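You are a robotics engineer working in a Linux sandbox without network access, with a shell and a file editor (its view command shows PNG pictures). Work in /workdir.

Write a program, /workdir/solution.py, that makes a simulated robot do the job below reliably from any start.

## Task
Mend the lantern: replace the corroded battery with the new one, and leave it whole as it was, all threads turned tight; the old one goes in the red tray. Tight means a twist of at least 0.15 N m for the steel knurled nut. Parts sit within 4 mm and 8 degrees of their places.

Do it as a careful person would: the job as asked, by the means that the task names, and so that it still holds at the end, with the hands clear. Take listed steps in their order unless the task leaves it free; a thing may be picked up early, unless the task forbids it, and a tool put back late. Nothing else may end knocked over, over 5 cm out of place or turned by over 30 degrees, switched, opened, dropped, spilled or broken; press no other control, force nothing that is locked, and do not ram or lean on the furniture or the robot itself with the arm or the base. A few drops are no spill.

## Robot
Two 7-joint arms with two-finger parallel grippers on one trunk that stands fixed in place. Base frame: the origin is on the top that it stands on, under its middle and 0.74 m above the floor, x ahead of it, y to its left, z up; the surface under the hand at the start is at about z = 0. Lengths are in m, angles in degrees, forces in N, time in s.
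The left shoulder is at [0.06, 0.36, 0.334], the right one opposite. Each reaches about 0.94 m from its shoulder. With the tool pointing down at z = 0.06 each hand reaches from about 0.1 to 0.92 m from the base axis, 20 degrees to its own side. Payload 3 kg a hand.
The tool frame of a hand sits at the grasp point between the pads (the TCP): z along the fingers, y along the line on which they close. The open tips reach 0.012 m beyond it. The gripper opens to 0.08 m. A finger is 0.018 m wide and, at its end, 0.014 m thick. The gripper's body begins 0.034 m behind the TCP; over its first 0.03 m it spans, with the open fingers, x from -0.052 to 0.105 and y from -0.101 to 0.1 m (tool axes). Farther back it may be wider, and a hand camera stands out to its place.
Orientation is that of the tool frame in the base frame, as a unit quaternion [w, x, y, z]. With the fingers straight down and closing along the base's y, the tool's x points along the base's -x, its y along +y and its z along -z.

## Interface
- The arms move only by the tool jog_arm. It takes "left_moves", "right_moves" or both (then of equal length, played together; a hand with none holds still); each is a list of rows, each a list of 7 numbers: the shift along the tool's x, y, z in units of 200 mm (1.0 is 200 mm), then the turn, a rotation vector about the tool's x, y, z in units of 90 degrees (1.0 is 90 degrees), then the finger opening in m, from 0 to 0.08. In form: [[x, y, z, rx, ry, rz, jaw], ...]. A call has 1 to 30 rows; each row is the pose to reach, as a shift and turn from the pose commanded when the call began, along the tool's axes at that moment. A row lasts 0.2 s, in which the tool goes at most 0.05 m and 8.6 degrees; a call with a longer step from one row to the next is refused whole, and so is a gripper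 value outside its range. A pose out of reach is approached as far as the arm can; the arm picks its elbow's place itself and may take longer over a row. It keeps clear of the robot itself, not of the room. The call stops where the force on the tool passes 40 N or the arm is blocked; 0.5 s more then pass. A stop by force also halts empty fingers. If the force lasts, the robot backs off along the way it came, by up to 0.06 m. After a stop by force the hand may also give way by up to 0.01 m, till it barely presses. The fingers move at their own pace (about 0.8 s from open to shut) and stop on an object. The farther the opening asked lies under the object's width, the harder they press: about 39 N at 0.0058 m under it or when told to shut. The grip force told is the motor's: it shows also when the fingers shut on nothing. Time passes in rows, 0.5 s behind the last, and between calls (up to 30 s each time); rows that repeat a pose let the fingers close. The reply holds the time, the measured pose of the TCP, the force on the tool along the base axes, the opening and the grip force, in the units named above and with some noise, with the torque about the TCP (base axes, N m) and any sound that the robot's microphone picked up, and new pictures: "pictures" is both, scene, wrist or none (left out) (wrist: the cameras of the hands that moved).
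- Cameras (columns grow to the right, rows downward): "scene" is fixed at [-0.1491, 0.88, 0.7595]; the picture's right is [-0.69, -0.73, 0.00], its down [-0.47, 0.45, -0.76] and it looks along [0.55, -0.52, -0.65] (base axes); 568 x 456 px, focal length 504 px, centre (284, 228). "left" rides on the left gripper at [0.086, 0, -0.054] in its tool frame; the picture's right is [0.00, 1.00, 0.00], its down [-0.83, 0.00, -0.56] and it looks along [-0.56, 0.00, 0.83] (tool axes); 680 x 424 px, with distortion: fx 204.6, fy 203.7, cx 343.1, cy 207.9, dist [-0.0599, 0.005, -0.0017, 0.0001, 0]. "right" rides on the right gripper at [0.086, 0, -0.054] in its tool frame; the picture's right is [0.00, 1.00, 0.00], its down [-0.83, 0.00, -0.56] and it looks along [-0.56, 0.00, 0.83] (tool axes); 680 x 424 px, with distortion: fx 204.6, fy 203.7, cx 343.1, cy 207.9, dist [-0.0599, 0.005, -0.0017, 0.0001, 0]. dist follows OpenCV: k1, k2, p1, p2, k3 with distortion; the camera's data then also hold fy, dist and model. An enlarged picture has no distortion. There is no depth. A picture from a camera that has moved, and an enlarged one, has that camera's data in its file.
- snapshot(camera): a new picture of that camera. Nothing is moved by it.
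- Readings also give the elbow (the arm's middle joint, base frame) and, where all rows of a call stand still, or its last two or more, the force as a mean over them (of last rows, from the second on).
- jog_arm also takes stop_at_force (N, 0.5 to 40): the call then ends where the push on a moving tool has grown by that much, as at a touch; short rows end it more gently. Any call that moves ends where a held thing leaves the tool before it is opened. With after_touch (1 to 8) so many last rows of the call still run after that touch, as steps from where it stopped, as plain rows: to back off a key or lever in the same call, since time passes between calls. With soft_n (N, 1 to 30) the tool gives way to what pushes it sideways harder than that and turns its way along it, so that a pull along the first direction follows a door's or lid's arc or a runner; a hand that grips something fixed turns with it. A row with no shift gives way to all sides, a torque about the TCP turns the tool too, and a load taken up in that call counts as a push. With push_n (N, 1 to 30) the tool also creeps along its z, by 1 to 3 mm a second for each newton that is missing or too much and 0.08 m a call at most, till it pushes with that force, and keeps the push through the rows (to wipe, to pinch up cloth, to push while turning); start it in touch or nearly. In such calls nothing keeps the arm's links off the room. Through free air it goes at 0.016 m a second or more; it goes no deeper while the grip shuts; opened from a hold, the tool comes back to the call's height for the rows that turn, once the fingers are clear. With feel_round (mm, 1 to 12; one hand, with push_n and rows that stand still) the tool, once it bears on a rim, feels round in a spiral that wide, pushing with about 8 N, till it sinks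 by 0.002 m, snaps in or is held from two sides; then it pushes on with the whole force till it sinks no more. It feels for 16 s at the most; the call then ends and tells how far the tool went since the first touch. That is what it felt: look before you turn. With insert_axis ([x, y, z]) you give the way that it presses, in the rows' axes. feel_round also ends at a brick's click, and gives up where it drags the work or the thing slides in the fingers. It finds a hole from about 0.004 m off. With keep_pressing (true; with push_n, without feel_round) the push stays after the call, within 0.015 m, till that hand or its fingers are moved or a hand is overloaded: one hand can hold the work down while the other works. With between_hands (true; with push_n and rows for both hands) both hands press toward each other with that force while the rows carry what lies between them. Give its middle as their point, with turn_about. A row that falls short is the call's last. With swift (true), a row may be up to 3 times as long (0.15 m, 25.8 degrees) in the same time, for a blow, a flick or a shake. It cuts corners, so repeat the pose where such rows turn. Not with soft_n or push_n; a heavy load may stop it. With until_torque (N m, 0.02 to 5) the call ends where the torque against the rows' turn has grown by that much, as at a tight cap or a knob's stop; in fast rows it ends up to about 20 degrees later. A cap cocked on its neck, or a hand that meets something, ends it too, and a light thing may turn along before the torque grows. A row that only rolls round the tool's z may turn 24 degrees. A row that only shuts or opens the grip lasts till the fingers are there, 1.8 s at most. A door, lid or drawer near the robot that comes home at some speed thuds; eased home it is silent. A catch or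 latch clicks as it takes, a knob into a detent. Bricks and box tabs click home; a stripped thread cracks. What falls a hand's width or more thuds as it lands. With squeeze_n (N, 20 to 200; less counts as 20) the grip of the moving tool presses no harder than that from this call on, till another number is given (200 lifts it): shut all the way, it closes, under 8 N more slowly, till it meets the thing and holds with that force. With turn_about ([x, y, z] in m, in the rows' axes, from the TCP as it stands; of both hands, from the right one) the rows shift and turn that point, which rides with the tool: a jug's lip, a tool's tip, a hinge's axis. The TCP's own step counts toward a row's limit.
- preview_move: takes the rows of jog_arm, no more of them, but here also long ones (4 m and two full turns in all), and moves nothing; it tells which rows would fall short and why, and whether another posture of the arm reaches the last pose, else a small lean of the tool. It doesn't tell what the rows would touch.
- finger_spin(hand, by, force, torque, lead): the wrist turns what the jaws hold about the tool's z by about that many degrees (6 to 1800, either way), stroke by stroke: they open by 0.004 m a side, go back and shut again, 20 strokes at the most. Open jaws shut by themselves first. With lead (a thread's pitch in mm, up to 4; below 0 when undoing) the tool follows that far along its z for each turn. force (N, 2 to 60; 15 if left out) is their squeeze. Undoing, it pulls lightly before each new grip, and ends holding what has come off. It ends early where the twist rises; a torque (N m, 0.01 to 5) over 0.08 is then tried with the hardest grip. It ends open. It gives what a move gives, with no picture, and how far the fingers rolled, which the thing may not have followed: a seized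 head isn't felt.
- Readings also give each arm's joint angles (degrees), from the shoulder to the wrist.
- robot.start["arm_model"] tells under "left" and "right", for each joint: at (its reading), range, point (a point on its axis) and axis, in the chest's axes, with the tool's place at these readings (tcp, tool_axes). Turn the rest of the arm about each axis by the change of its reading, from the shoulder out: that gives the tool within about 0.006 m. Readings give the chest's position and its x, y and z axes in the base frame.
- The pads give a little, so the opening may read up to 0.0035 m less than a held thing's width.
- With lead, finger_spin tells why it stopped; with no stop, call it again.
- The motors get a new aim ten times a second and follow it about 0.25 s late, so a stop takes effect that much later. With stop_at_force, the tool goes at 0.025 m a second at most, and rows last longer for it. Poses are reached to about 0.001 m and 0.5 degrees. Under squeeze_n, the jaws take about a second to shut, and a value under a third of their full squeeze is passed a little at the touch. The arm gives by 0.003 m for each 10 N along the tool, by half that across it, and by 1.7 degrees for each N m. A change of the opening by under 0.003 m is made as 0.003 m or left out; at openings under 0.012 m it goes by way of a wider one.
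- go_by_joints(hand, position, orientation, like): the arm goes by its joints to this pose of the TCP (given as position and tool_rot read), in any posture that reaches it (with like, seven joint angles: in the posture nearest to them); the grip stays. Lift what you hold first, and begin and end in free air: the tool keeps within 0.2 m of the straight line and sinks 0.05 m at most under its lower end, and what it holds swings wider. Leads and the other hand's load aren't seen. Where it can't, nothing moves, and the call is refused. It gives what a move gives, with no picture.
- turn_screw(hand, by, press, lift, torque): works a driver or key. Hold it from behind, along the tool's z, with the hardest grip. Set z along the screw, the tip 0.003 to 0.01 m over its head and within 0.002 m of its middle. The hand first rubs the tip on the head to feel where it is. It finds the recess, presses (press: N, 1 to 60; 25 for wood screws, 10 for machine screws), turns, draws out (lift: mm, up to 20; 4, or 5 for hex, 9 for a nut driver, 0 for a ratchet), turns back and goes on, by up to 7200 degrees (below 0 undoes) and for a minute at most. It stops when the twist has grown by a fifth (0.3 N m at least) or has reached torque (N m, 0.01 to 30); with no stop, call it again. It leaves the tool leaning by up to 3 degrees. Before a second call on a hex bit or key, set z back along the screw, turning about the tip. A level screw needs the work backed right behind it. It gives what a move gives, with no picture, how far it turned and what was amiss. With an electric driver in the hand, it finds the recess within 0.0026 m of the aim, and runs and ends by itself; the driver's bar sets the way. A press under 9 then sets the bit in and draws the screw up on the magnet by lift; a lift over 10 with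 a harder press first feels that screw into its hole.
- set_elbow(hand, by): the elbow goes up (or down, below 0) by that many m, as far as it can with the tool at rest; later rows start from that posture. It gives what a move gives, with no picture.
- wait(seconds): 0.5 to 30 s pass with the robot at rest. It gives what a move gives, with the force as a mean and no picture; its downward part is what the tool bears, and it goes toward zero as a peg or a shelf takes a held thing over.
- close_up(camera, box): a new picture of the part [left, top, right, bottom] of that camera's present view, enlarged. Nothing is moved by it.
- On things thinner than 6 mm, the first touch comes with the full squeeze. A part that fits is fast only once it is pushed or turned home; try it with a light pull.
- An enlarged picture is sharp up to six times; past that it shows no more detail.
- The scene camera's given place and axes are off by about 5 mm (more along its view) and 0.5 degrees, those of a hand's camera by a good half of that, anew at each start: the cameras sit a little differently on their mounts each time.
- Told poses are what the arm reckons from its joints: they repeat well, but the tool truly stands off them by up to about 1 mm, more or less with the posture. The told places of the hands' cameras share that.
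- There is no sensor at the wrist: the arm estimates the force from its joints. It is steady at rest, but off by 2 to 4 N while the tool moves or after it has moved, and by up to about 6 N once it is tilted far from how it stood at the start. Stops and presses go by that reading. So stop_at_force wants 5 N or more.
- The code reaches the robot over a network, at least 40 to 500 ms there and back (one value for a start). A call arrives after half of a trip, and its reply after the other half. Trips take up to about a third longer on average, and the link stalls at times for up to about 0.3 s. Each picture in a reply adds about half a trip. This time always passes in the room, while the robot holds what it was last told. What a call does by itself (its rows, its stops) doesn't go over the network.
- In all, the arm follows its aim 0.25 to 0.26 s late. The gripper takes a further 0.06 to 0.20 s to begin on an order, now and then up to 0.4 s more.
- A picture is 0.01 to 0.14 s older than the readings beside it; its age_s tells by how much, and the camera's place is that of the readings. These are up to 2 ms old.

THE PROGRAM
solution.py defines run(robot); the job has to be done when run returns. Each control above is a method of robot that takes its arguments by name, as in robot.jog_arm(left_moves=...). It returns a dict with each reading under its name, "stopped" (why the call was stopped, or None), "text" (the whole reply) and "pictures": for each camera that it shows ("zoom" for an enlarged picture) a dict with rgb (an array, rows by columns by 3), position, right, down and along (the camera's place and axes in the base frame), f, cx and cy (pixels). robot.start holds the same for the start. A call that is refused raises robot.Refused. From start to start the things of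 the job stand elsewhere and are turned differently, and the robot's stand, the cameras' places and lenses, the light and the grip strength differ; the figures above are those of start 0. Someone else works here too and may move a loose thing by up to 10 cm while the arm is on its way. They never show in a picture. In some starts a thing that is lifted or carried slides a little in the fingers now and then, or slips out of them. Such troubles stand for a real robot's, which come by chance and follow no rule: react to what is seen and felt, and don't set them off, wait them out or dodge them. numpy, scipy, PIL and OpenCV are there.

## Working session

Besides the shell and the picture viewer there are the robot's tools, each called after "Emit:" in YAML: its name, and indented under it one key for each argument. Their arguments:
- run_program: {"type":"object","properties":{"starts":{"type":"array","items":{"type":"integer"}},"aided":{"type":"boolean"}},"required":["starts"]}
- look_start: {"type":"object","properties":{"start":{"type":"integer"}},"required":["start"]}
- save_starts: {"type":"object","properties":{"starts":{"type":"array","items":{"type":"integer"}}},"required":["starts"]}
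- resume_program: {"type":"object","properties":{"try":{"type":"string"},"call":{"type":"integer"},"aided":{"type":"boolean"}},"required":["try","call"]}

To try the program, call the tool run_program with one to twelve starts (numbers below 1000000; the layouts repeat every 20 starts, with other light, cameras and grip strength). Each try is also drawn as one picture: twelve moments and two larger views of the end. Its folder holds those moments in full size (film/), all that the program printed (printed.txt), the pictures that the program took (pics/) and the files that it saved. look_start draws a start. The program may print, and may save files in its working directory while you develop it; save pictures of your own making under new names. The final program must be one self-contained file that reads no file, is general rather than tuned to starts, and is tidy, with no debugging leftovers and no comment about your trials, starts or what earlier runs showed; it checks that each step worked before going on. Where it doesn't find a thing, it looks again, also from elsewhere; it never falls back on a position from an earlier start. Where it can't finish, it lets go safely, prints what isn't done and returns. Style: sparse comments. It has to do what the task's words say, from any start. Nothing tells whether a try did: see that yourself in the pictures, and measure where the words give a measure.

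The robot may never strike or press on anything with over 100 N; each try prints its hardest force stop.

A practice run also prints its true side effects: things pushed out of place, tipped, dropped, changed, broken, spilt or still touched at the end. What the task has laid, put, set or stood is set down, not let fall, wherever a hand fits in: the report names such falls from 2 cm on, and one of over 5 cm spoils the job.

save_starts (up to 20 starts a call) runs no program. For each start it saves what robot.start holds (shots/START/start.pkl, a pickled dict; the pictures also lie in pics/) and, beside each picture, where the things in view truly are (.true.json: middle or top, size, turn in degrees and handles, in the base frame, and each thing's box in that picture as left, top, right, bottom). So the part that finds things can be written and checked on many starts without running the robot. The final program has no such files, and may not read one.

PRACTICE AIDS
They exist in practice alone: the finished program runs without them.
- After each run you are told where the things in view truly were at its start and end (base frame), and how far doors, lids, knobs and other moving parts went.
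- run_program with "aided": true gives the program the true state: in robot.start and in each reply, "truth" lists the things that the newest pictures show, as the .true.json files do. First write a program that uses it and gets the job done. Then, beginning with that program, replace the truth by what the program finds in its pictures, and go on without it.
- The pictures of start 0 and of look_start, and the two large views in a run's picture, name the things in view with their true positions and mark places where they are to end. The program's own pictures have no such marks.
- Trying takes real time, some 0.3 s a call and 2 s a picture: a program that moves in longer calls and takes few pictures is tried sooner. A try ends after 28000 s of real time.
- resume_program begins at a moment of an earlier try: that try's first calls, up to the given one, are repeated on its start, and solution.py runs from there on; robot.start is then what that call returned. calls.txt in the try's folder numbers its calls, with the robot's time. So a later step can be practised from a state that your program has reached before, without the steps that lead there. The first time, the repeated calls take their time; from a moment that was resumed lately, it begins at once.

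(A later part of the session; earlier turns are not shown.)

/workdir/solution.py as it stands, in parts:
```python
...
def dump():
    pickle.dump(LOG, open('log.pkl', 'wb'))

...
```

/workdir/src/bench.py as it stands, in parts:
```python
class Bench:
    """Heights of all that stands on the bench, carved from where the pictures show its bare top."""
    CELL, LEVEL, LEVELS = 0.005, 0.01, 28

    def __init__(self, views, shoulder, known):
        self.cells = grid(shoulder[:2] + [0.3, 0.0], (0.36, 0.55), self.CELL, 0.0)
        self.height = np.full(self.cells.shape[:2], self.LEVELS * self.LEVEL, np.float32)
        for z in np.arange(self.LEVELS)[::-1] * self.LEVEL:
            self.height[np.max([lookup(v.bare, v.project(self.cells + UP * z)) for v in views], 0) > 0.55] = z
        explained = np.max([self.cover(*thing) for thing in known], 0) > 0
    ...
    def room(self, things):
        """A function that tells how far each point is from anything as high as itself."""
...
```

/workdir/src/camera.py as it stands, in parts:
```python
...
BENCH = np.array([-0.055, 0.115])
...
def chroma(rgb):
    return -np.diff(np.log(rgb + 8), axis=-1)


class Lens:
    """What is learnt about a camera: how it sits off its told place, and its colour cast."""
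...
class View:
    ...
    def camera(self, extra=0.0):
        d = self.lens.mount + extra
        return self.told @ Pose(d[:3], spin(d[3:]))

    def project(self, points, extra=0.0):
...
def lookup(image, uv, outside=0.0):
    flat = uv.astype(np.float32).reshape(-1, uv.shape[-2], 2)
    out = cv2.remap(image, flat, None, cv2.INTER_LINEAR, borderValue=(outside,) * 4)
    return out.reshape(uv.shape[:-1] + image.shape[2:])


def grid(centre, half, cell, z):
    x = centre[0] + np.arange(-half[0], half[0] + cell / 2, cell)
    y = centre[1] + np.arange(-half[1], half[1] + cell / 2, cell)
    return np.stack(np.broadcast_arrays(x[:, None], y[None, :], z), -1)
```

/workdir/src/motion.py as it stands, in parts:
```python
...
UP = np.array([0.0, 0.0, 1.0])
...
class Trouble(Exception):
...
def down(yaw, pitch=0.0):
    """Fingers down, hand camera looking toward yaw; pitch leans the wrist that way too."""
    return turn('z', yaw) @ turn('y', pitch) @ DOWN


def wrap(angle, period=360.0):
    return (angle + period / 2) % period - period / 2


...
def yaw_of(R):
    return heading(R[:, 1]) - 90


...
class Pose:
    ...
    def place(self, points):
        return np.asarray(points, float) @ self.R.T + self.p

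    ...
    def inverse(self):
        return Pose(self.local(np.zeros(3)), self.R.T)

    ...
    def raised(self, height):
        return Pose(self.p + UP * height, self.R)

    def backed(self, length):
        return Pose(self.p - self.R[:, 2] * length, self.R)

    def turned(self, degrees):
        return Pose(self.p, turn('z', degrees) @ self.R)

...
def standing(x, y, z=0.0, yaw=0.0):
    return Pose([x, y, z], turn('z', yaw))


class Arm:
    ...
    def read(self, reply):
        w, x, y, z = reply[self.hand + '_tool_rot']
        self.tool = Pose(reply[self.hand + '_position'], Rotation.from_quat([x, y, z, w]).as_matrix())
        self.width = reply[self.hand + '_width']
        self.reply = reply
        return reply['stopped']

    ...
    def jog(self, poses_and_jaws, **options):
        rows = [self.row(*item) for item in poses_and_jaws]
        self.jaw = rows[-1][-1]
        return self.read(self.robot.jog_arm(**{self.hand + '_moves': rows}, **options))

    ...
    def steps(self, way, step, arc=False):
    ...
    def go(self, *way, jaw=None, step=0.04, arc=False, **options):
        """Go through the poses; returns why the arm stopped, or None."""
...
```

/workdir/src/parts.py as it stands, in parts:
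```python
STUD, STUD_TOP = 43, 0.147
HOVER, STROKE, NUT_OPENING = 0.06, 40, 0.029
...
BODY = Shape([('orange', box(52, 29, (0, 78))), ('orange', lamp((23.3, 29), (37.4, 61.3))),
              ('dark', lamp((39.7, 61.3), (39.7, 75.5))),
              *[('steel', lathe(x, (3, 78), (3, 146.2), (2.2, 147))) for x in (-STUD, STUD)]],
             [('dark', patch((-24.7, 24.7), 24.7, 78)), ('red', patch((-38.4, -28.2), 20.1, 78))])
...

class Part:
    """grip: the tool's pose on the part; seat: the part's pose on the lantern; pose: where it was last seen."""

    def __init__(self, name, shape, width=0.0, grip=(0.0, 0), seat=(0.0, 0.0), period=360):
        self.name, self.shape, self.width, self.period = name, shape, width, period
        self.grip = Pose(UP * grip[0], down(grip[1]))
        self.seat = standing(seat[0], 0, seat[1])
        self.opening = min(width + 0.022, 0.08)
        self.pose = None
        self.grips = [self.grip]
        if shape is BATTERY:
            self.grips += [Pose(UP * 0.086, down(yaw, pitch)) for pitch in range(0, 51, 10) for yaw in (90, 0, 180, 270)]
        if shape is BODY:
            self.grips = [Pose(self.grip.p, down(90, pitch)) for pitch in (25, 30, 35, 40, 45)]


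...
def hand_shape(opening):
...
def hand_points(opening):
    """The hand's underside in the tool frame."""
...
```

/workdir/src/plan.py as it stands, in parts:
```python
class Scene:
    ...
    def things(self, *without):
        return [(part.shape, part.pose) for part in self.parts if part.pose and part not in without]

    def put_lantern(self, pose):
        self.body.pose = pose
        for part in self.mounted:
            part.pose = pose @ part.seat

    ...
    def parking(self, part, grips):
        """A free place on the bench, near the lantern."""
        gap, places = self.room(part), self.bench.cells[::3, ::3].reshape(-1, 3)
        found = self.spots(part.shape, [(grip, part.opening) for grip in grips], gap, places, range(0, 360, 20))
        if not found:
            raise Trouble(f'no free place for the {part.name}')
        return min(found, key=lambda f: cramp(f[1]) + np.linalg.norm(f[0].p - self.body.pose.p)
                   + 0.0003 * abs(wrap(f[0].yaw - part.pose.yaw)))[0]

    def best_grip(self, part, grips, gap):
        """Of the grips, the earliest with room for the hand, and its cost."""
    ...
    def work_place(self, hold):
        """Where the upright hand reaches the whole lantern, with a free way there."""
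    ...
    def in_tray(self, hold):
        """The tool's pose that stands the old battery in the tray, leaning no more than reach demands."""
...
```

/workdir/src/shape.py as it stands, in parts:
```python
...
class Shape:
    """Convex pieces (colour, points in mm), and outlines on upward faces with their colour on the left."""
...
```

View /workdir/v/m.png

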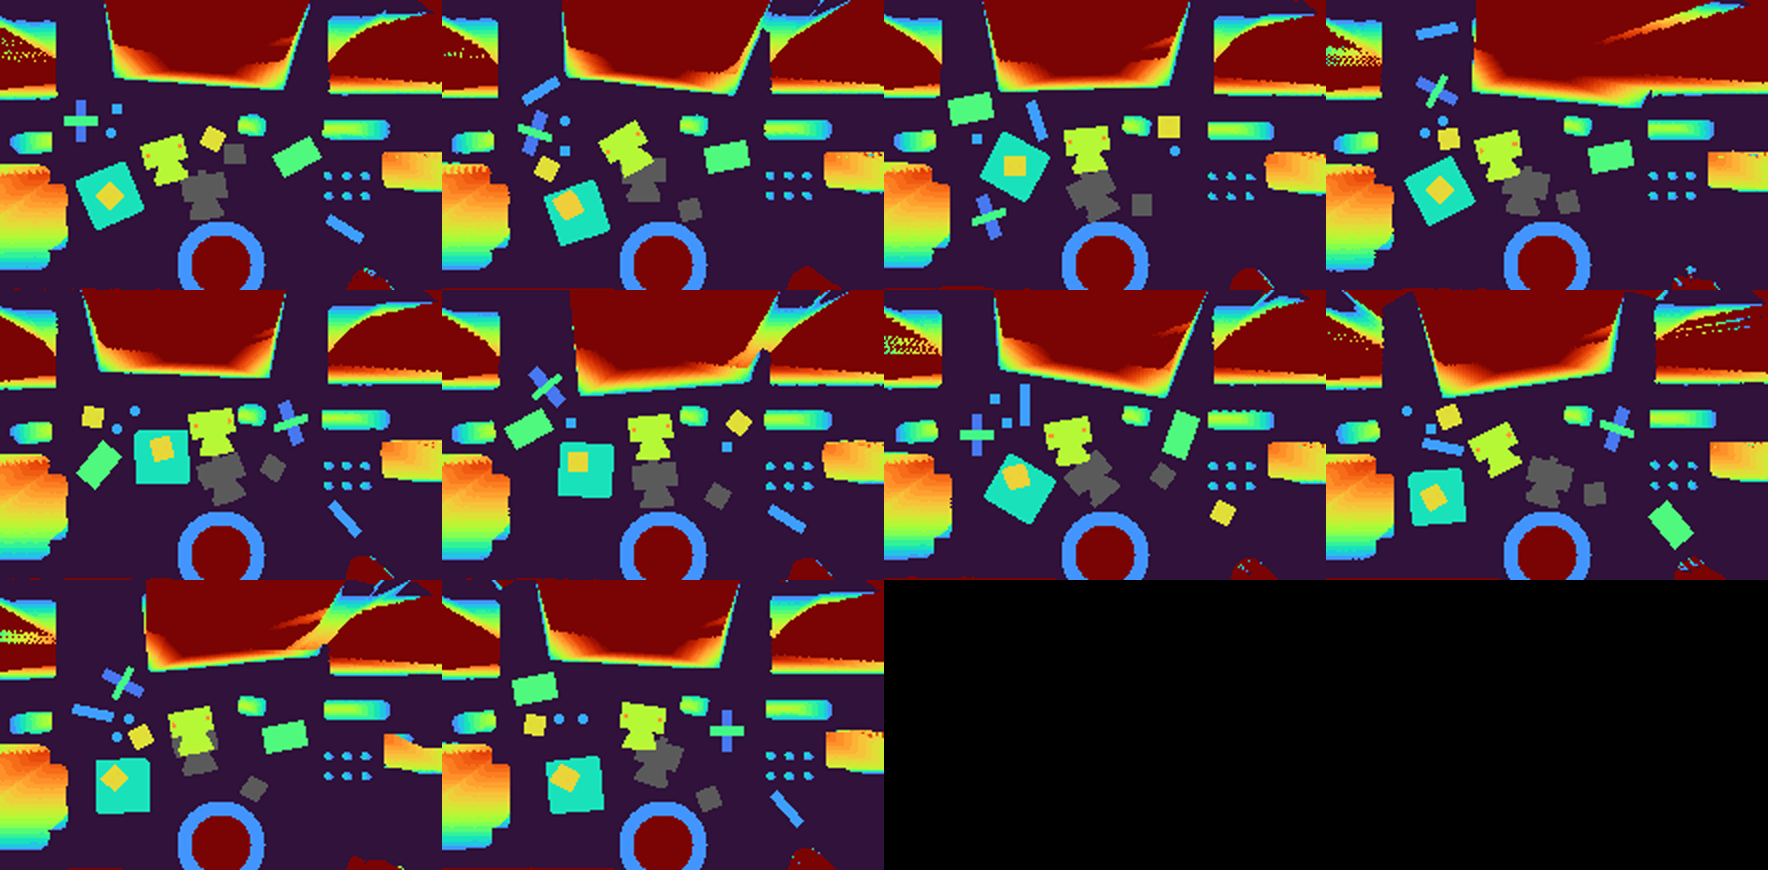

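```bash
cd /workdir && python3 - <<'E'
p='src/plan.py'; s=open(p).read()
s=s.replace("""        gap, places = self.room(part), self.bench.cells[::3, ::3].reshape(-1, 3)
""","""        gap = self.bench.room([*self.things(part), (FILLING, self.tray.pose)])
        places = self.bench.cells[::2, ::2].reshape(-1, 3)
""")
open(p,'w').write(s)
p='src/parts.py'; s=open(p).read()
s=s.replace("\n\nclass Part:","FILLING = Shape([('grey', box(42, 42, (0, 110)))])\n\n\nclass Part:").replace(")]))])\n\nFILLING",")]))])\nFILLING")
open(p,'w').write(s)
E
cat > src/job.py <<'E'


class Job(Scene):
    def __init__(self, robot):
        super().__init__(Arm(robot, 'left'))
        self.robot, self.lens = robot, Lens()
        self.wide = View(robot.start['pictures']['left'], self.lens)
        self.eye = self.arm.tool.inverse() @ self.wide.told
        self.held, self.hold = None, None

    def picture(self, *things):
        """The hand camera's view, enlarged on the things if any are given."""
        hand = [(hand_shape(self.arm.width), self.arm.tool)]
        if not things:
            return View(self.robot.snapshot(camera='left')['pictures']['left'], self.lens, hand)
        self.wide.told, size = self.arm.tool @ self.eye, self.wide.size
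        uv = np.clip(self.wide.project(np.vstack([pose.place(shape.corners) for shape, pose in things])), 0, size)
        half = size * np.clip(np.max((np.ptp(uv, axis=0) + 40) / size), 0.2, 0.95) / 2
        middle = np.clip((uv.min(0) + uv.max(0)) / 2, half, size - half)
        box = np.concatenate([middle - half, middle + half]).round().astype(int).tolist()
        return View(self.robot.close_up(camera='left', box=box)['pictures']['zoom'], self.lens, hand)

    def survey(self):
        views = []
        for x, y, z, yaw, pitch in ((0.28, 0.22, 0.33, 30, 25), (0.3, -0.06, 0.33, -15, 25), (0.41, 0.04, 0.36, -175, 0)):
            self.arm.go(Pose(self.arm.shoulder * [1, 1, 0] + [x, y, z], down(yaw, pitch)), arc=True)
            views.append(self.picture())
        area = (self.arm.shoulder + [0.2, 0.05, 0], (0.2, 0.33))
        ground = grid(area[0] + [0.04, 0, 0], (0.15, 0.3), 0.005, 0.0)
        self.lens.cast = np.nanmedian([lookup(chroma(v.smooth), v.project(ground), np.nan) for v in views], (0, 1, 2)) - BENCH
        pose, share = search(self.whole, views[:2], *area)
        self.put_lantern(fit(self.whole, pose, views, reach=0.006, calibrate=True)[0])
        for part in (self.new, self.tray):
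            part.pose, share = search(part.shape, views[:2], *area, period=part.period)
        self.bench = Bench(views, self.arm.shoulder, self.things())

    def calibrate(self):
        views = []
        for yaw, z in ((-90, 0.25), (0, 0.21), (90, 0.25), (180, 0.22)):
            self.travel(self.body.pose @ Pose([0, 0, z], down(yaw)))
            views.append(self.picture((self.whole, self.body.pose)))
        self.put_lantern(fit(self.whole, self.body.pose, views, calibrate=True)[0])

    def travel(self, goal):
        """Up, across and down to the goal, just high enough."""
        start, cloud = self.arm.tool, hand_points(self.arm.jaw)
        if self.held:
            cloud = np.vstack([cloud, self.hold.place(self.held.shape.cloud)])
        gap = self.room(self.held)
        wanted = min(0.025, gap(start.place(cloud)), gap(goal.place(cloud)))
        for z in np.arange(min(start.p[2], goal.p[2]), 0.45, 0.01):
            way = [start.raised(max(z - start.p[2], 0)), goal.raised(max(z - goal.p[2], 0))]
            if min(gap(pose.place(cloud) - 0.008 * UP * (z > min(start.p[2], goal.p[2])))
                   for pose in self.arm.steps(way, 0.015, arc=True)) >= wanted:
                break
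        if self.arm.go(*way, goal, arc=True):
            raise Trouble('the way is blocked')

    def see(self, part):
        whole = part is self.body
        shape = self.whole if whole else part.shape
        view = self.picture((shape, part.pose))
        pose, share = fit(shape, part.pose, [view], others=self.things(part, *self.mounted * whole))
        if share < 0.5:
            raise Trouble(f'the {part.name} is not where it was')
        if whole:
            self.put_lantern(pose)
        part.pose = pose

    def approach(self, part, grip, opening):
        self.arm.jaw = opening
        self.travel((part.pose @ grip).backed(HOVER))
        self.see(part)
        tool = part.pose @ grip
        self.arm.go(tool.backed(HOVER - 0.015))
        if self.arm.go(tool, step=0.004, stop_at_force=7):
            raise Trouble(f'the hand met something at the {part.name}')

    def close_on(self, part):
        self.arm.grip(0.0)
        if not -0.005 < self.arm.width - part.width < 0.003:
            raise Trouble(f'no grip on the {part.name}')
        self.held, self.hold = part, self.arm.tool.inverse() @ part.pose

    def lower(self, goal):
        """Down to the goal till it bears; returns the height by which it stays above."""
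        self.arm.go(goal.raised(-0.004), step=0.0025, stop_at_force=6)
        return self.arm.tool.p[2] - goal.p[2]

    def let_go(self):
        part, self.held = self.held, None
        self.arm.grip(part.opening)
        self.arm.go(self.arm.tool.backed(HOVER), step=0.02)
        self.see(part)

    def see_hold(self, *things):
        part, tool = self.held, self.arm.tool
        view = self.picture((part.shape, tool @ self.hold), *things)
        doubt = np.kron(np.eye(2), tool.R) @ np.diag([0.003, 0.0005, 0.002, 0.005, 0.05, 0.005])
        part.pose, share = fit(part.shape, tool @ self.hold, [view], doubt)
        if share < 0.4:
            raise Trouble(f'the {part.name} is not in the hand')
        self.hold = tool.inverse() @ part.pose
        return view

    def carry_lantern(self, goal=None):
        grip = self.best_grip(self.body, self.body.grips, self.room(self.body, *self.mounted))[0]
        home = self.body.pose
        if goal is None:
            goal = self.work_place(grip)
        else:
            grip = self.first_grip
        self.first_grip = grip
        self.approach(self.body, grip, self.body.opening)
        self.close_on(self.body)
        self.arm.go(self.arm.tool.raised(0.011), step=0.004)
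        self.arm.go((goal @ grip).raised(0.011), step=0.012)
        self.lower(goal @ grip)
        self.put_lantern(goal)
        self.let_go()
        return home

    def strokes(self, nut, sign, count, **options):
        """Turn the nut on its stud, following its lead; sign 1 undoes."""
        rows = []
        for _ in range(count):
            start = Pose(nut.pose.p, self.body.pose.R) @ nut.grip
            nut.pose = nut.pose.raised(sign * 0.001 * 2 * STROKE / 360)
            rise = nut.pose.p[2] + nut.grip.p[2] - start.p[2]
            swing = np.linspace(-1, 1, 5)
            rows += [(start.turned(sign * STROKE * k).raised(rise * (k + 1) / 2), 0.0) for k in swing]
            rows += [(start.turned(-sign * STROKE * k).raised(rise), NUT_OPENING) for k in swing]
        return self.arm.jog(rows, **options)

    def unscrew(self, nut):
        self.approach(nut, nut.grip.turned(wrap(self.body.pose.yaw - nut.pose.yaw)), NUT_OPENING)
        nut.pose = Pose(nut.pose.p, self.body.pose.R)
        self.arm.go(self.arm.tool.turned(-STROKE))
        self.close_on(nut)
        self.arm.go(self.arm.tool.turned(STROKE), step=0.01, push_n=15)
        self.arm.grip(NUT_OPENING)
        self.arm.go((nut.pose @ nut.grip).turned(-STROKE))
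        self.held = None
        for k in range(14):
            self.strokes(nut, 1, 3)
            if k >= 8:
                nut.pose.p[2] = min(nut.pose.p[2], 0.137)
                self.arm.go(nut.pose @ nut.grip)
                self.close_on(nut)
                if not self.arm.go(self.arm.tool.raised(0.006), step=0.001, stop_at_force=6):
                    return
                self.arm.go(nut.pose @ nut.grip)
                self.arm.grip(NUT_OPENING)
                self.held = None
                self.arm.go((nut.pose @ nut.grip).turned(-STROKE))
        raise Trouble('a nut does not come off')

    def take_off(self, part):
        if part in self.nuts:
            self.unscrew(part)
        else:
            self.approach(part, part.grip, part.opening)
            self.close_on(part)
        self.mounted.remove(part)
        self.arm.go(self.arm.tool.raised(STUD_TOP + 0.015 - (self.arm.tool @ self.hold).p[2]), step=0.006)
        self.see_hold()

    def set_down(self, tool):
        self.travel(tool.raised(0.035))
        before = self.hold
        self.see_hold()
        tool = tool @ before @ self.hold.inverse()
        self.arm.go(tool.raised(0.012))
        if abs(self.lower(tool)) > 0.006:
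            raise Trouble(f'the {self.held.name} met something')
        pose = tool @ self.hold
        self.held.pose = standing(*pose.p[:2], 0.004 * (self.held is self.old), pose.yaw)
        self.let_go()

    def park(self, part):
        self.set_down(self.parking(part, [self.hold.inverse(), part.grip]) @ self.hold.inverse())

    def pick_up(self, part):
        if part in self.nuts:
            part.grips = [part.grip.turned(k) for k in range(0, 360, 20)]
        for _ in range(3):
            grip = self.best_grip(part, part.grips, self.room(part))[0]
            self.approach(part, grip, part.opening)
            if part in self.nuts:
                part.pose = part.pose @ grip @ part.grip.inverse()
            self.close_on(part)
            self.arm.go(self.arm.tool.raised(0.02), step=0.006)
            if grip is part.grip or part in self.nuts:
                return
            self.park(part)
        raise Trouble(f'no upright grip on the {part.name}')

    def put_on(self, part):
        def over(height):
            return (self.body.pose @ part.seat).raised(height) @ self.hold.inverse()

        clear = STUD_TOP + 0.015 - part.seat.p[2]
        self.travel(over(clear) @ Pose([-0.045, 0, 0]))
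        view = self.see_hold((BODY, self.body.pose))
        pose, share = fit(BODY, self.body.pose, [view], others=self.things(self.body))
        self.put_lantern(pose)
        self.arm.go(over(clear))
        self.arm.go(over(clear - 0.01))
        left = self.lower(over(0.006 * (part in self.nuts)))
        part.pose = self.body.pose @ part.seat
        if abs(left) > 0.005:
            raise Trouble(f'the {part.name} does not go home')
        self.mounted.append(part)
        if part in self.nuts:
            part.pose = part.pose.raised(0.006)
            self.screw_on(part)
        self.let_go()

    def screw_on(self, nut):
        self.arm.go(self.arm.tool.turned(-STROKE), step=0.02)
        self.arm.grip(NUT_OPENING)
        self.arm.go((nut.pose @ nut.grip).turned(STROKE))
        for k in range(12):
            nut.pose.p[2] = max(nut.pose.p[2], nut.seat.p[2])
            if self.strokes(nut, -1, 3, until_torque=0.15):
                break
        self.arm.grip(NUT_OPENING)
        self.arm.go(nut.pose @ nut.grip)

    def work(self):
        Arm(self.robot, 'right').go(Pose([0.45, -0.12, 0.40], down(30)), arc=True)
        self.survey()
        home = self.carry_lantern()
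        self.calibrate()
        for part in (*self.nuts, self.handle, self.hood, self.bridge):
            self.take_off(part)
            self.park(part)
        self.take_off(self.old)
        self.set_down(self.in_tray(self.hold.inverse()))
        for part in (self.new, self.bridge, self.hood, self.handle, *self.nuts):
            self.pick_up(part)
            self.put_on(part)
        self.carry_lantern(home)


def run(robot):
    job = Job(robot)
    try:
        job.work()
    except (Trouble, robot.Refused) as trouble:
        print('Not done:', trouble)
E
cat > src/trace.py <<'E'


import pickle, json, time, traceback, sys
TR = open('trace.txt', 'w', buffering=1)
def tr(*a): print(*a, file=TR)
np.set_printoptions(precision=4, suppress=True, linewidth=200)
STATE = dict(n=0, t=0, truth={}, job=None, pic=0, fits=[])
WATCH = ('orange lantern', 'new battery', 'lantern hood', 'lantern handle', 'steel knurled nut', 'red tray', 'corroded', 'contact', 'leaflet', 'red bolt', 'long valve', 'blue gauge')
class Proxy:
    def __init__(s, robot): s._r = robot; s.start = robot.start; s.Refused = robot.Refused
    def __getattr__(s, name):
        f = getattr(s._r, name)
        def call(**kw):
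            rep = f(**kw); STATE['n'] += 1; STATE['t'] = rep.get('time', STATE['t'])
            extra = [l for l in rep['text'].split('\n') if not l.startswith(('time', 'left_', 'right_', 'chest')) and 'joints allow' not in l and l.strip()]
            opts = {k: v for k, v in kw.items() if not k.endswith('moves')}
            if name in ('snapshot', 'close_up'):
                STATE['pic'] = STATE['n']; STATE['last'] = list(rep['pictures'].values())[0]
                tr('  #%d %s' % (STATE['n'], name), opts.get('box', ''))
            elif 'left_position' in rep:
                w, x, y, z = rep['left_tool_rot']; R = Rotation.from_quat([x, y, z, w]).as_matrix()
                tr('  #%d t%.0f %s%d' % (STATE['n'], STATE['t'], name[:3], len(kw.get('left_moves', []))), opts or '', rep['left_position'], 'yaw %.1f tilt %.1f' % (wrap(yaw_of(R)), 180 - Pose([0, 0, 0], R).tilt), 'f', rep['left_ft_force'], 'tz', rep['left_ft_torque'][2], 'w', rep['left_width'], ('STOP ' + str(rep['stopped'])) if rep['stopped'] else '', ' | '.join(extra))
            else: tr('  #%d %s' % (STATE['n'], name), ' | '.join(extra))
            if name in ('snapshot', 'close_up'):
                now = {}
                for t in rep.get('truth', []):
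                    if any(k in t['name'] for k in WATCH) and 'centre' in t: now.setdefault(t['name'], []).append((*t['centre'], t['yaw'], t['tilt']))
                for k, v in now.items():
                    new = [e for e in v if e not in STATE['truth'].get(k, [])[-3:]]
                    if new: tr('      T', k, *new); STATE['truth'][k] = STATE['truth'].get(k, [])[-2:] + new if k in ('leaflet', 'steel knurled nut') else new
            return rep
        return call
def shape_name(shape):
    return next((k for k, v in globals().items() if v is shape), 'WHOLE')
_fit = fit
def fit(shape, pose, views, *a, **kw):
    out, share = _fit(shape, pose, views, *a, **kw)
    if sys._getframe(1).f_code.co_name != 'search':
        tr('    fit', shape_name(shape), out.p, 'yaw %.1f tilt %.1f' % (out.yaw, out.tilt), 'moved', (1000 * (out.p - pose.p)).round(1), '%.1f' % wrap(out.yaw - pose.yaw), 'share %.2f' % share, ('mount %s' % (views[0].lens.mount * 1000).round(1)) if kw.get('calibrate') else '')
        others = kw.get('others', a[1] if len(a) > 1 else ())
        STATE['fits'].append(dict(call=STATE['n'], by=sys._getframe(1).f_code.co_name, shape=shape_name(shape), start=(pose.p, pose.R), out=(out.p, out.R), share=share, mount=views[0].lens.mount.copy(), cast=views[0].lens.cast.copy(),
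                                  others=[(shape_name(s), p.p, p.R) for s, p in others], views=[getattr(v, 'call', None) for v in views], hands=[getattr(v, 'hand', None) for v in views]))
    return out, share
_search = search
def search(shape, *a, **kw):
    out, share = _search(shape, *a, **kw)
    tr('    search', shape_name(shape), out and (out.p, round(out.yaw, 1)), 'share %.2f' % share)
    return out, share
def traced(name):
    f = getattr(Job, name)
    def g(self, *a, **kw):
        if name != 'picture': tr(name.upper(), *[x.name for x in a if isinstance(x, Part)], 't%.0f' % STATE['t'])
        out = f(self, *a, **kw)
        if name == 'picture': out.call = STATE['n']; out.hand = (self.arm.width, self.arm.tool.p, self.arm.tool.R)
        return out
    setattr(Job, name, g)
for _n in 'picture survey calibrate carry_lantern take_off park pick_up put_on screw_on set_down find recover tighten'.split():
    if hasattr(Job, _n): traced(_n)
_init = Job.__init__
def _i(self, robot): _init(self, robot); STATE['job'] = self
Job.__init__ = _i
_tinit = Exception.__init__
def _t(self, *a): _tinit(self, *a); tr('!!', type(self).__name__, *a)
Trouble.__init__ = _t
_run = run
def run(robot):
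    try: _run(Proxy(robot))
    except Exception: tr(traceback.format_exc()); print(traceback.format_exc()[-600:])
    finally:
        pickle.dump(STATE['fits'], open('fits.pkl', 'wb')); print('t=%.0f calls=%d' % (STATE['t'], STATE['n']))
E
cat > build.sh <<'E'
#!/bin/sh
cd /workdir/src && cat motion.py camera.py shape.py parts.py bench.py plan.py job.py "$@" > ../solution.py && cd .. && python3 -m py_compile solution.py && wc -l solution.py
E
chmod +x build.sh; ./build.sh trace.py; python3 t8.py runs/011_start{5,15,18,2}; head -5 runs/010_start0/calls.txt; ls runs/010_start0/pics | head -5
```

```text
986 solution.py
_start5 hold 150 c0.00 | work [0.342 0.494] -65 t1.9 | nut 65/22 | nut 37/28 | han 32/28 | hoo 15/18 | con 38/32 | lean 0 | new 40 c0.03 | stage 0.02 t6.0 | back 0.00 0.16 0.01 0.06 0.01
start15 hold 145 c0.00 | work [0.372 0.405] -84 t1.1 | nut 58/32 | nut 33/22 | han 39/37 | hoo 32/32 | con 37/28 | lean 0 | new 40 c0.03 | stage 0.02 t5.0 | back 0.01 0.00 0.00 0.06 0.06
start18 hold 150 c0.00 | work [0.388 0.382] -81 t4.2 | nut 44/37 | nut 52/29 | han 32/23 | hoo 26/24 | con 33/30 | lean 2 | new 20 c0.02 | stage 0.00 t6.5 | back 0.00 0.03 0.04 0.00 0.00
_start2 hold 150 c0.00 | work [0.365 0.453] -79 t1.2 | nut 89/32 | nut 29/24 | han 34/30 | hoo 22/22 | con 18/12 | lean 4 | new 20 c0.02 | stage 0.06 t5.3 | back 0.31 0.06 0.00 0.13 0.03
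1 2.1 s jog_arm
2 4.2 s jog_arm
3 6.2 s jog_arm
4 8.1 s wait
5 9.6 s jog_arm
188_left.json
188_left.png
193_zoom.json
193_zoom.png
196_left.json
```

Emit:
run_program:
  starts: [0,1,8,15]
  aided: true

```text
start 0: the program ran to its end; ended at 206 s after 65 calls; force stops 0; side effects: none; picture: runs/012_start0/film.png
truly, at the start (base frame, m): orange lantern middle [0.285, 0.407, 0.074], turned -96.0 degrees; new battery middle [0.262, 0.219, 0.053], turned -92.0 degrees; lantern hood middle [0.308, 0.405, 0.101], turned -96.0 degrees; lantern handle middle [0.308, 0.405, 0.147], turned -96.0 degrees; steel knurled nut middle [0.313, 0.447, 0.138], turned -96.0 degrees; steel knurled nut middle [0.304, 0.362, 0.138], turned -96.0 degrees; scrap tray top [0.312, 0.608, 0.004], turned -81.0 degrees; leaflet middle [0.582, -0.12, 0.133], turned -90.0 degrees; long valve cover middle [0.398, 0.03, 0.007], turned -90.0 degrees; leaflet middle [0.546, 0.417, 0.133], turned -90.0 degrees; red tray middle [0.312, 0.608, 0.015], turned -81.0 degrees; refilled battery middle [0.298, -0.12, 0.058], turned -90.0 degrees; rubber valve cap middle [0.283, 0.002, 0.006], turned -90.0 degrees; rubber valve cap middle [0.283, 0.048, 0.006], turned -90.0 degrees; rubber valve cap middle [0.283, 0.094, 0.006], turned -90.0 degrees
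truly, at the end (base frame, m): orange lantern middle [0.313, 0.459, 0.074], turned -107.0 degrees; new battery middle [0.262, 0.219, 0.053], turned -92.0 degrees; lantern hood middle [0.335, 0.452, 0.102], turned -107.0 degrees; lantern handle middle [0.335, 0.452, 0.147], turned -107.0 degrees; steel knurled nut middle [0.422, 0.713, 0.007], turned 27.0 degrees; steel knurled nut middle [0.323, 0.411, 0.138], turned -107.0 degrees; scrap tray top [0.312, 0.608, 0.004], turned -81.0 degrees; leaflet middle [0.546, 0.417, 0.133], turned -90.0 degrees; red bolt carton middle [0.408, 0.284, 0.01], turned -98.0 degrees; red tray middle [0.312, 0.608, 0.015], turned -81.0 degrees; leaflet middle [0.582, -0.12, 0.133], turned -90.0 degrees; rubber valve cap middle [0.283, 0.094, 0.006], turned -90.0 degrees; refilled battery middle [0.298, -0.12, 0.058], turned -90.0 degrees; rubber valve cap middle [0.233, 0.094, 0.006], turned -90.0 degrees; long valve cover middle [0.398, 0.03, 0.007], turned -90.0 degrees; rubber valve cap middle [0.283, 0.048, 0.006], turned -90.0 degrees
truly, parts that move: flat brown box inner wall turns from 90 (shut) to 0 (open) degrees: 0 at the start, 0 to 0 on the way, 0 at the end; flat brown box right front ear turns from 90 (shut) to 0 (open) degrees: -0 at the start, -0 to -0 on the way, -0 at the end; flat brown box wall top turns from 90 (shut) to 0 (open) degrees: -0 at the start, -0 to -0 on the way, -0 at the end; flat brown box right side turns from 90 (shut) to 0 (open) degrees: -0 at the start, -0 to -0 on the way, -0 at the end; flat brown box front wall turns from 90 (shut) to 0 (open) degrees: -0 at the start, -0 to -0 on the way, -0 at the end
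Not done: the nut is not where it was
t=205 calls=65

start 1: the program ran to its end; ended at 167 s after 46 calls; force stops 0; side effects: none; picture: runs/012_start1/film.png
truly, at the start (base frame, m): orange lantern middle [0.231, 0.401, 0.074], turned -83.0 degrees; new battery middle [0.337, 0.326, 0.053], turned -90.0 degrees; lantern hood middle [0.254, 0.403, 0.101], turned -83.0 degrees; lantern handle middle [0.254, 0.403, 0.147], turned -83.0 degrees; steel knurled nut middle [0.248, 0.446, 0.138], turned -83.0 degrees; steel knurled nut middle [0.259, 0.361, 0.138], turned -83.0 degrees; scrap tray top [0.235, 0.641, 0.004], turned -67.0 degrees; leaflet middle [0.607, 0.409, 0.133], turned -94.0 degrees; leaflet middle [0.582, -0.12, 0.133], turned -90.0 degrees; long valve cover middle [0.398, 0.03, 0.007], turned -90.0 degrees; red bolt carton middle [0.408, 0.284, 0.01], turned -98.0 degrees; rubber valve cap middle [0.283, 0.094, 0.006], turned -90.0 degrees; rubber valve cap middle [0.283, 0.048, 0.006], turned -90.0 degrees; rubber valve cap middle [0.283, 0.002, 0.006], turned -90.0 degrees; refilled battery middle [0.298, -0.12, 0.058], turned -90.0 degrees; red tray middle [0.235, 0.641, 0.015], turned -67.0 degrees
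truly, at the end (base frame, m): orange lantern middle [0.36, 0.456, 0.074], turned 0.0 degrees; new battery middle [0.337, 0.326, 0.053], turned -90.0 degrees; lantern hood middle [0.36, 0.479, 0.102], turned 0.0 degrees; lantern handle middle [0.36, 0.479, 0.147], turned 0.0 degrees; steel knurled nut middle [0.317, 0.479, 0.139], turned -26.0 degrees; steel knurled nut middle [0.403, 0.479, 0.138], turned 0.0 degrees; scrap tray top [0.235, 0.641, 0.004], turned -67.0 degrees; red tray middle [0.235, 0.641, 0.015], turned -67.0 degrees; red bolt carton middle [0.408, 0.284, 0.01], turned -98.0 degrees; leaflet middle [0.607, 0.409, 0.133], turned -94.0 degrees; flat brown box inner wall middle [0.183, 0.77, 0.002], turned to 0.0 degrees (shut 90.0, open 0.0); blue gauge carton middle [0.368, 0.82, 0.01], turned -86.0 degrees; flat brown box right front ear middle [0.288, 0.821, 0.002], turned to -0.0 degrees (shut 90.0, open 0.0); flat brown box wall top middle [0.183, 0.796, 0.002], turned to -0.0 degrees (shut 90.0, open 0.0); leaflet middle [0.582, -0.12, 0.133], turned -90.0 degrees; flat brown box front wall middle [0.183, 0.823, 0.002], turned to -0.0 degrees (shut 90.0, open 0.0)
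truly, parts that move: flat brown box inner wall turns from 90 (shut) to 0 (open) degrees: 0 at the start, 0 to 0 on the way, 0 at the end; flat brown box right front ear turns from 90 (shut) to 0 (open) degrees: -0 at the start, -0 to -0 on the way, -0 at the end; flat brown box wall top turns from 90 (shut) to 0 (open) degrees: -0 at the start, -0 to -0 on the way, -0 at the end; flat brown box front wall turns from 90 (shut) to 0 (open) degrees: -0 at the start, -0 to -0 on the way, -0 at the end
Not done: no grip on the nut
t=167 calls=46

start 8: the program ran to its end; ended at 186 s after 65 calls; force stops 0; side effects: none; picture: runs/012_start8/film.png
truly, at the start (base frame, m): orange lantern middle [0.296, 0.421, 0.074], turned -79.0 degrees; new battery middle [0.202, 0.277, 0.053], turned -124.0 degrees; lantern hood middle [0.319, 0.426, 0.101], turned -79.0 degrees; lantern handle middle [0.319, 0.426, 0.147], turned -79.0 degrees; steel knurled nut middle [0.311, 0.468, 0.138], turned -79.0 degrees; steel knurled nut middle [0.327, 0.383, 0.138], turned -79.0 degrees; scrap tray top [0.207, 0.607, 0.004], turned -90.0 degrees; leaflet middle [0.582, -0.12, 0.133], turned -90.0 degrees; long valve cover middle [0.398, 0.03, 0.007], turned -90.0 degrees; leaflet middle [0.608, 0.339, 0.133], turned -84.0 degrees; red bolt carton middle [0.408, 0.284, 0.01], turned -98.0 degrees; rubber valve cap middle [0.283, 0.048, 0.006], turned -90.0 degrees; red tray middle [0.207, 0.607, 0.015], turned -90.0 degrees; rubber valve cap middle [0.283, 0.094, 0.006], turned -90.0 degrees; refilled battery middle [0.298, -0.12, 0.058], turned -90.0 degrees; rubber valve cap middle [0.283, 0.002, 0.006], turned -90.0 degrees
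truly, at the end (base frame, m): orange lantern middle [0.374, 0.419, 0.074], turned -47.0 degrees; new battery middle [0.202, 0.277, 0.053], turned -124.0 degrees; lantern hood middle [0.391, 0.435, 0.102], turned -47.0 degrees; lantern handle middle [0.391, 0.435, 0.147], turned -47.0 degrees; steel knurled nut middle [0.39, 0.582, 0.007], turned 103.0 degrees; steel knurled nut middle [0.42, 0.404, 0.138], turned -47.0 degrees; scrap tray top [0.207, 0.607, 0.004], turned -90.0 degrees; red bolt carton middle [0.408, 0.284, 0.01], turned -98.0 degrees; leaflet middle [0.608, 0.339, 0.133], turned -84.0 degrees; leaflet middle [0.582, -0.12, 0.133], turned -90.0 degrees; red tray middle [0.207, 0.607, 0.015], turned -90.0 degrees; rubber valve cap middle [0.283, 0.094, 0.006], turned -90.0 degrees; rubber valve cap middle [0.233, 0.094, 0.006], turned -90.0 degrees; refilled battery middle [0.298, -0.12, 0.058], turned -90.0 degrees; rubber valve cap middle [0.283, 0.048, 0.006], turned -90.0 degrees; long valve cover middle [0.398, 0.03, 0.007], turned -90.0 degrees
truly, parts that move: flat brown box inner wall turns from 90 (shut) to 0 (open) degrees: 0 at the start, 0 to 0 on the way, 0 at the end; flat brown box right front ear turns from 90 (shut) to 0 (open) degrees: -0 at the start, -0 to -0 on the way, -0 at the end; flat brown box wall top turns from 90 (shut) to 0 (open) degrees: -0 at the start, -0 to -0 on the way, -0 at the end; flat brown box front wall turns from 90 (shut) to 0 (open) degrees: -0 at the start, -0 to -0 on the way, -0 at the end
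Not done: the nut is not where it was
t=186 calls=65

start 15: the program ran to its end; ended at 202 s after 65 calls; force stops 0; side effects: none; picture: runs/012_start15/film.png
truly, at the start (base frame, m): orange lantern middle [0.23, 0.386, 0.074], turned -63.0 degrees; new battery middle [0.21, 0.269, 0.053], turned -88.0 degrees; lantern hood middle [0.251, 0.396, 0.101], turned -63.0 degrees; lantern handle middle [0.251, 0.396, 0.147], turned -63.0 degrees; steel knurled nut middle [0.232, 0.434, 0.138], turned -63.0 degrees; steel knurled nut middle [0.27, 0.358, 0.138], turned -63.0 degrees; scrap tray top [0.302, 0.586, 0.004], turned -119.0 degrees; leaflet middle [0.582, -0.12, 0.133], turned -90.0 degrees; long valve cover middle [0.398, 0.03, 0.007], turned -90.0 degrees; red bolt carton middle [0.408, 0.284, 0.01], turned -98.0 degrees; flat brown box left front ear middle [0.078, 0.821, 0.002], turned to -0.0 degrees (shut 90.0, open 0.0); leaflet middle [0.593, 0.418, 0.133], turned -88.0 degrees; rubber valve cap middle [0.283, 0.094, 0.006], turned -90.0 degrees; rubber valve cap middle [0.283, 0.048, 0.006], turned -90.0 degrees; flat brown box inner wall middle [0.183, 0.77, 0.002], turned to 0.0 degrees (shut 90.0, open 0.0); flat brown box wall top middle [0.183, 0.796, 0.002], turned to -0.0 degrees (shut 90.0, open 0.0)
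truly, at the end (base frame, m): orange lantern middle [0.321, 0.423, 0.074], turned -124.0 degrees; new battery middle [0.21, 0.269, 0.053], turned -88.0 degrees; lantern hood middle [0.34, 0.41, 0.102], turned -124.0 degrees; lantern handle middle [0.34, 0.41, 0.147], turned -124.0 degrees; steel knurled nut middle [0.35, 0.193, 0.007], turned 60.0 degrees; steel knurled nut middle [0.316, 0.374, 0.138], turned -124.0 degrees; scrap tray top [0.302, 0.586, 0.004], turned -119.0 degrees; red bolt carton middle [0.408, 0.284, 0.01], turned -98.0 degrees; leaflet middle [0.593, 0.418, 0.133], turned -88.0 degrees; red tray middle [0.302, 0.586, 0.015], turned -119.0 degrees; leaflet middle [0.582, -0.12, 0.133], turned -90.0 degrees; rubber valve cap middle [0.283, 0.094, 0.006], turned -90.0 degrees; rubber valve cap middle [0.233, 0.094, 0.006], turned -90.0 degrees; rubber valve cap middle [0.283, 0.048, 0.006], turned -90.0 degrees; long valve cover middle [0.398, 0.03, 0.007], turned -90.0 degrees; refilled battery middle [0.298, -0.12, 0.058], turned -90.0 degrees
truly, parts that move: flat brown box left front ear turns from 90 (shut) to 0 (open) degrees: -0 at the start, -0 to -0 on the way, -0 at the end; flat brown box inner wall turns from 90 (shut) to 0 (open) degrees: 0 at the start, 0 to 0 on the way, 0 at the end; flat brown box wall top turns from 90 (shut) to 0 (open) degrees: -0 at the start, -0 to -0 on the way, -0 at the end; flat brown box front wall turns from 90 (shut) to 0 (open) degrees: -0 at the start, -0 to -0 on the way, -0 at the end; flat brown box left side turns from 90 (shut) to 0 (open) degrees: -0 at the start, -0 to -0 on the way, -0 at the end; flat brown box right front ear turns from 90 (shut) to 0 (open) degrees: -0 at the start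, -0 to -0 on the way, -0 at the end
Not done: the nut is not where it was
t=202 calls=65
```

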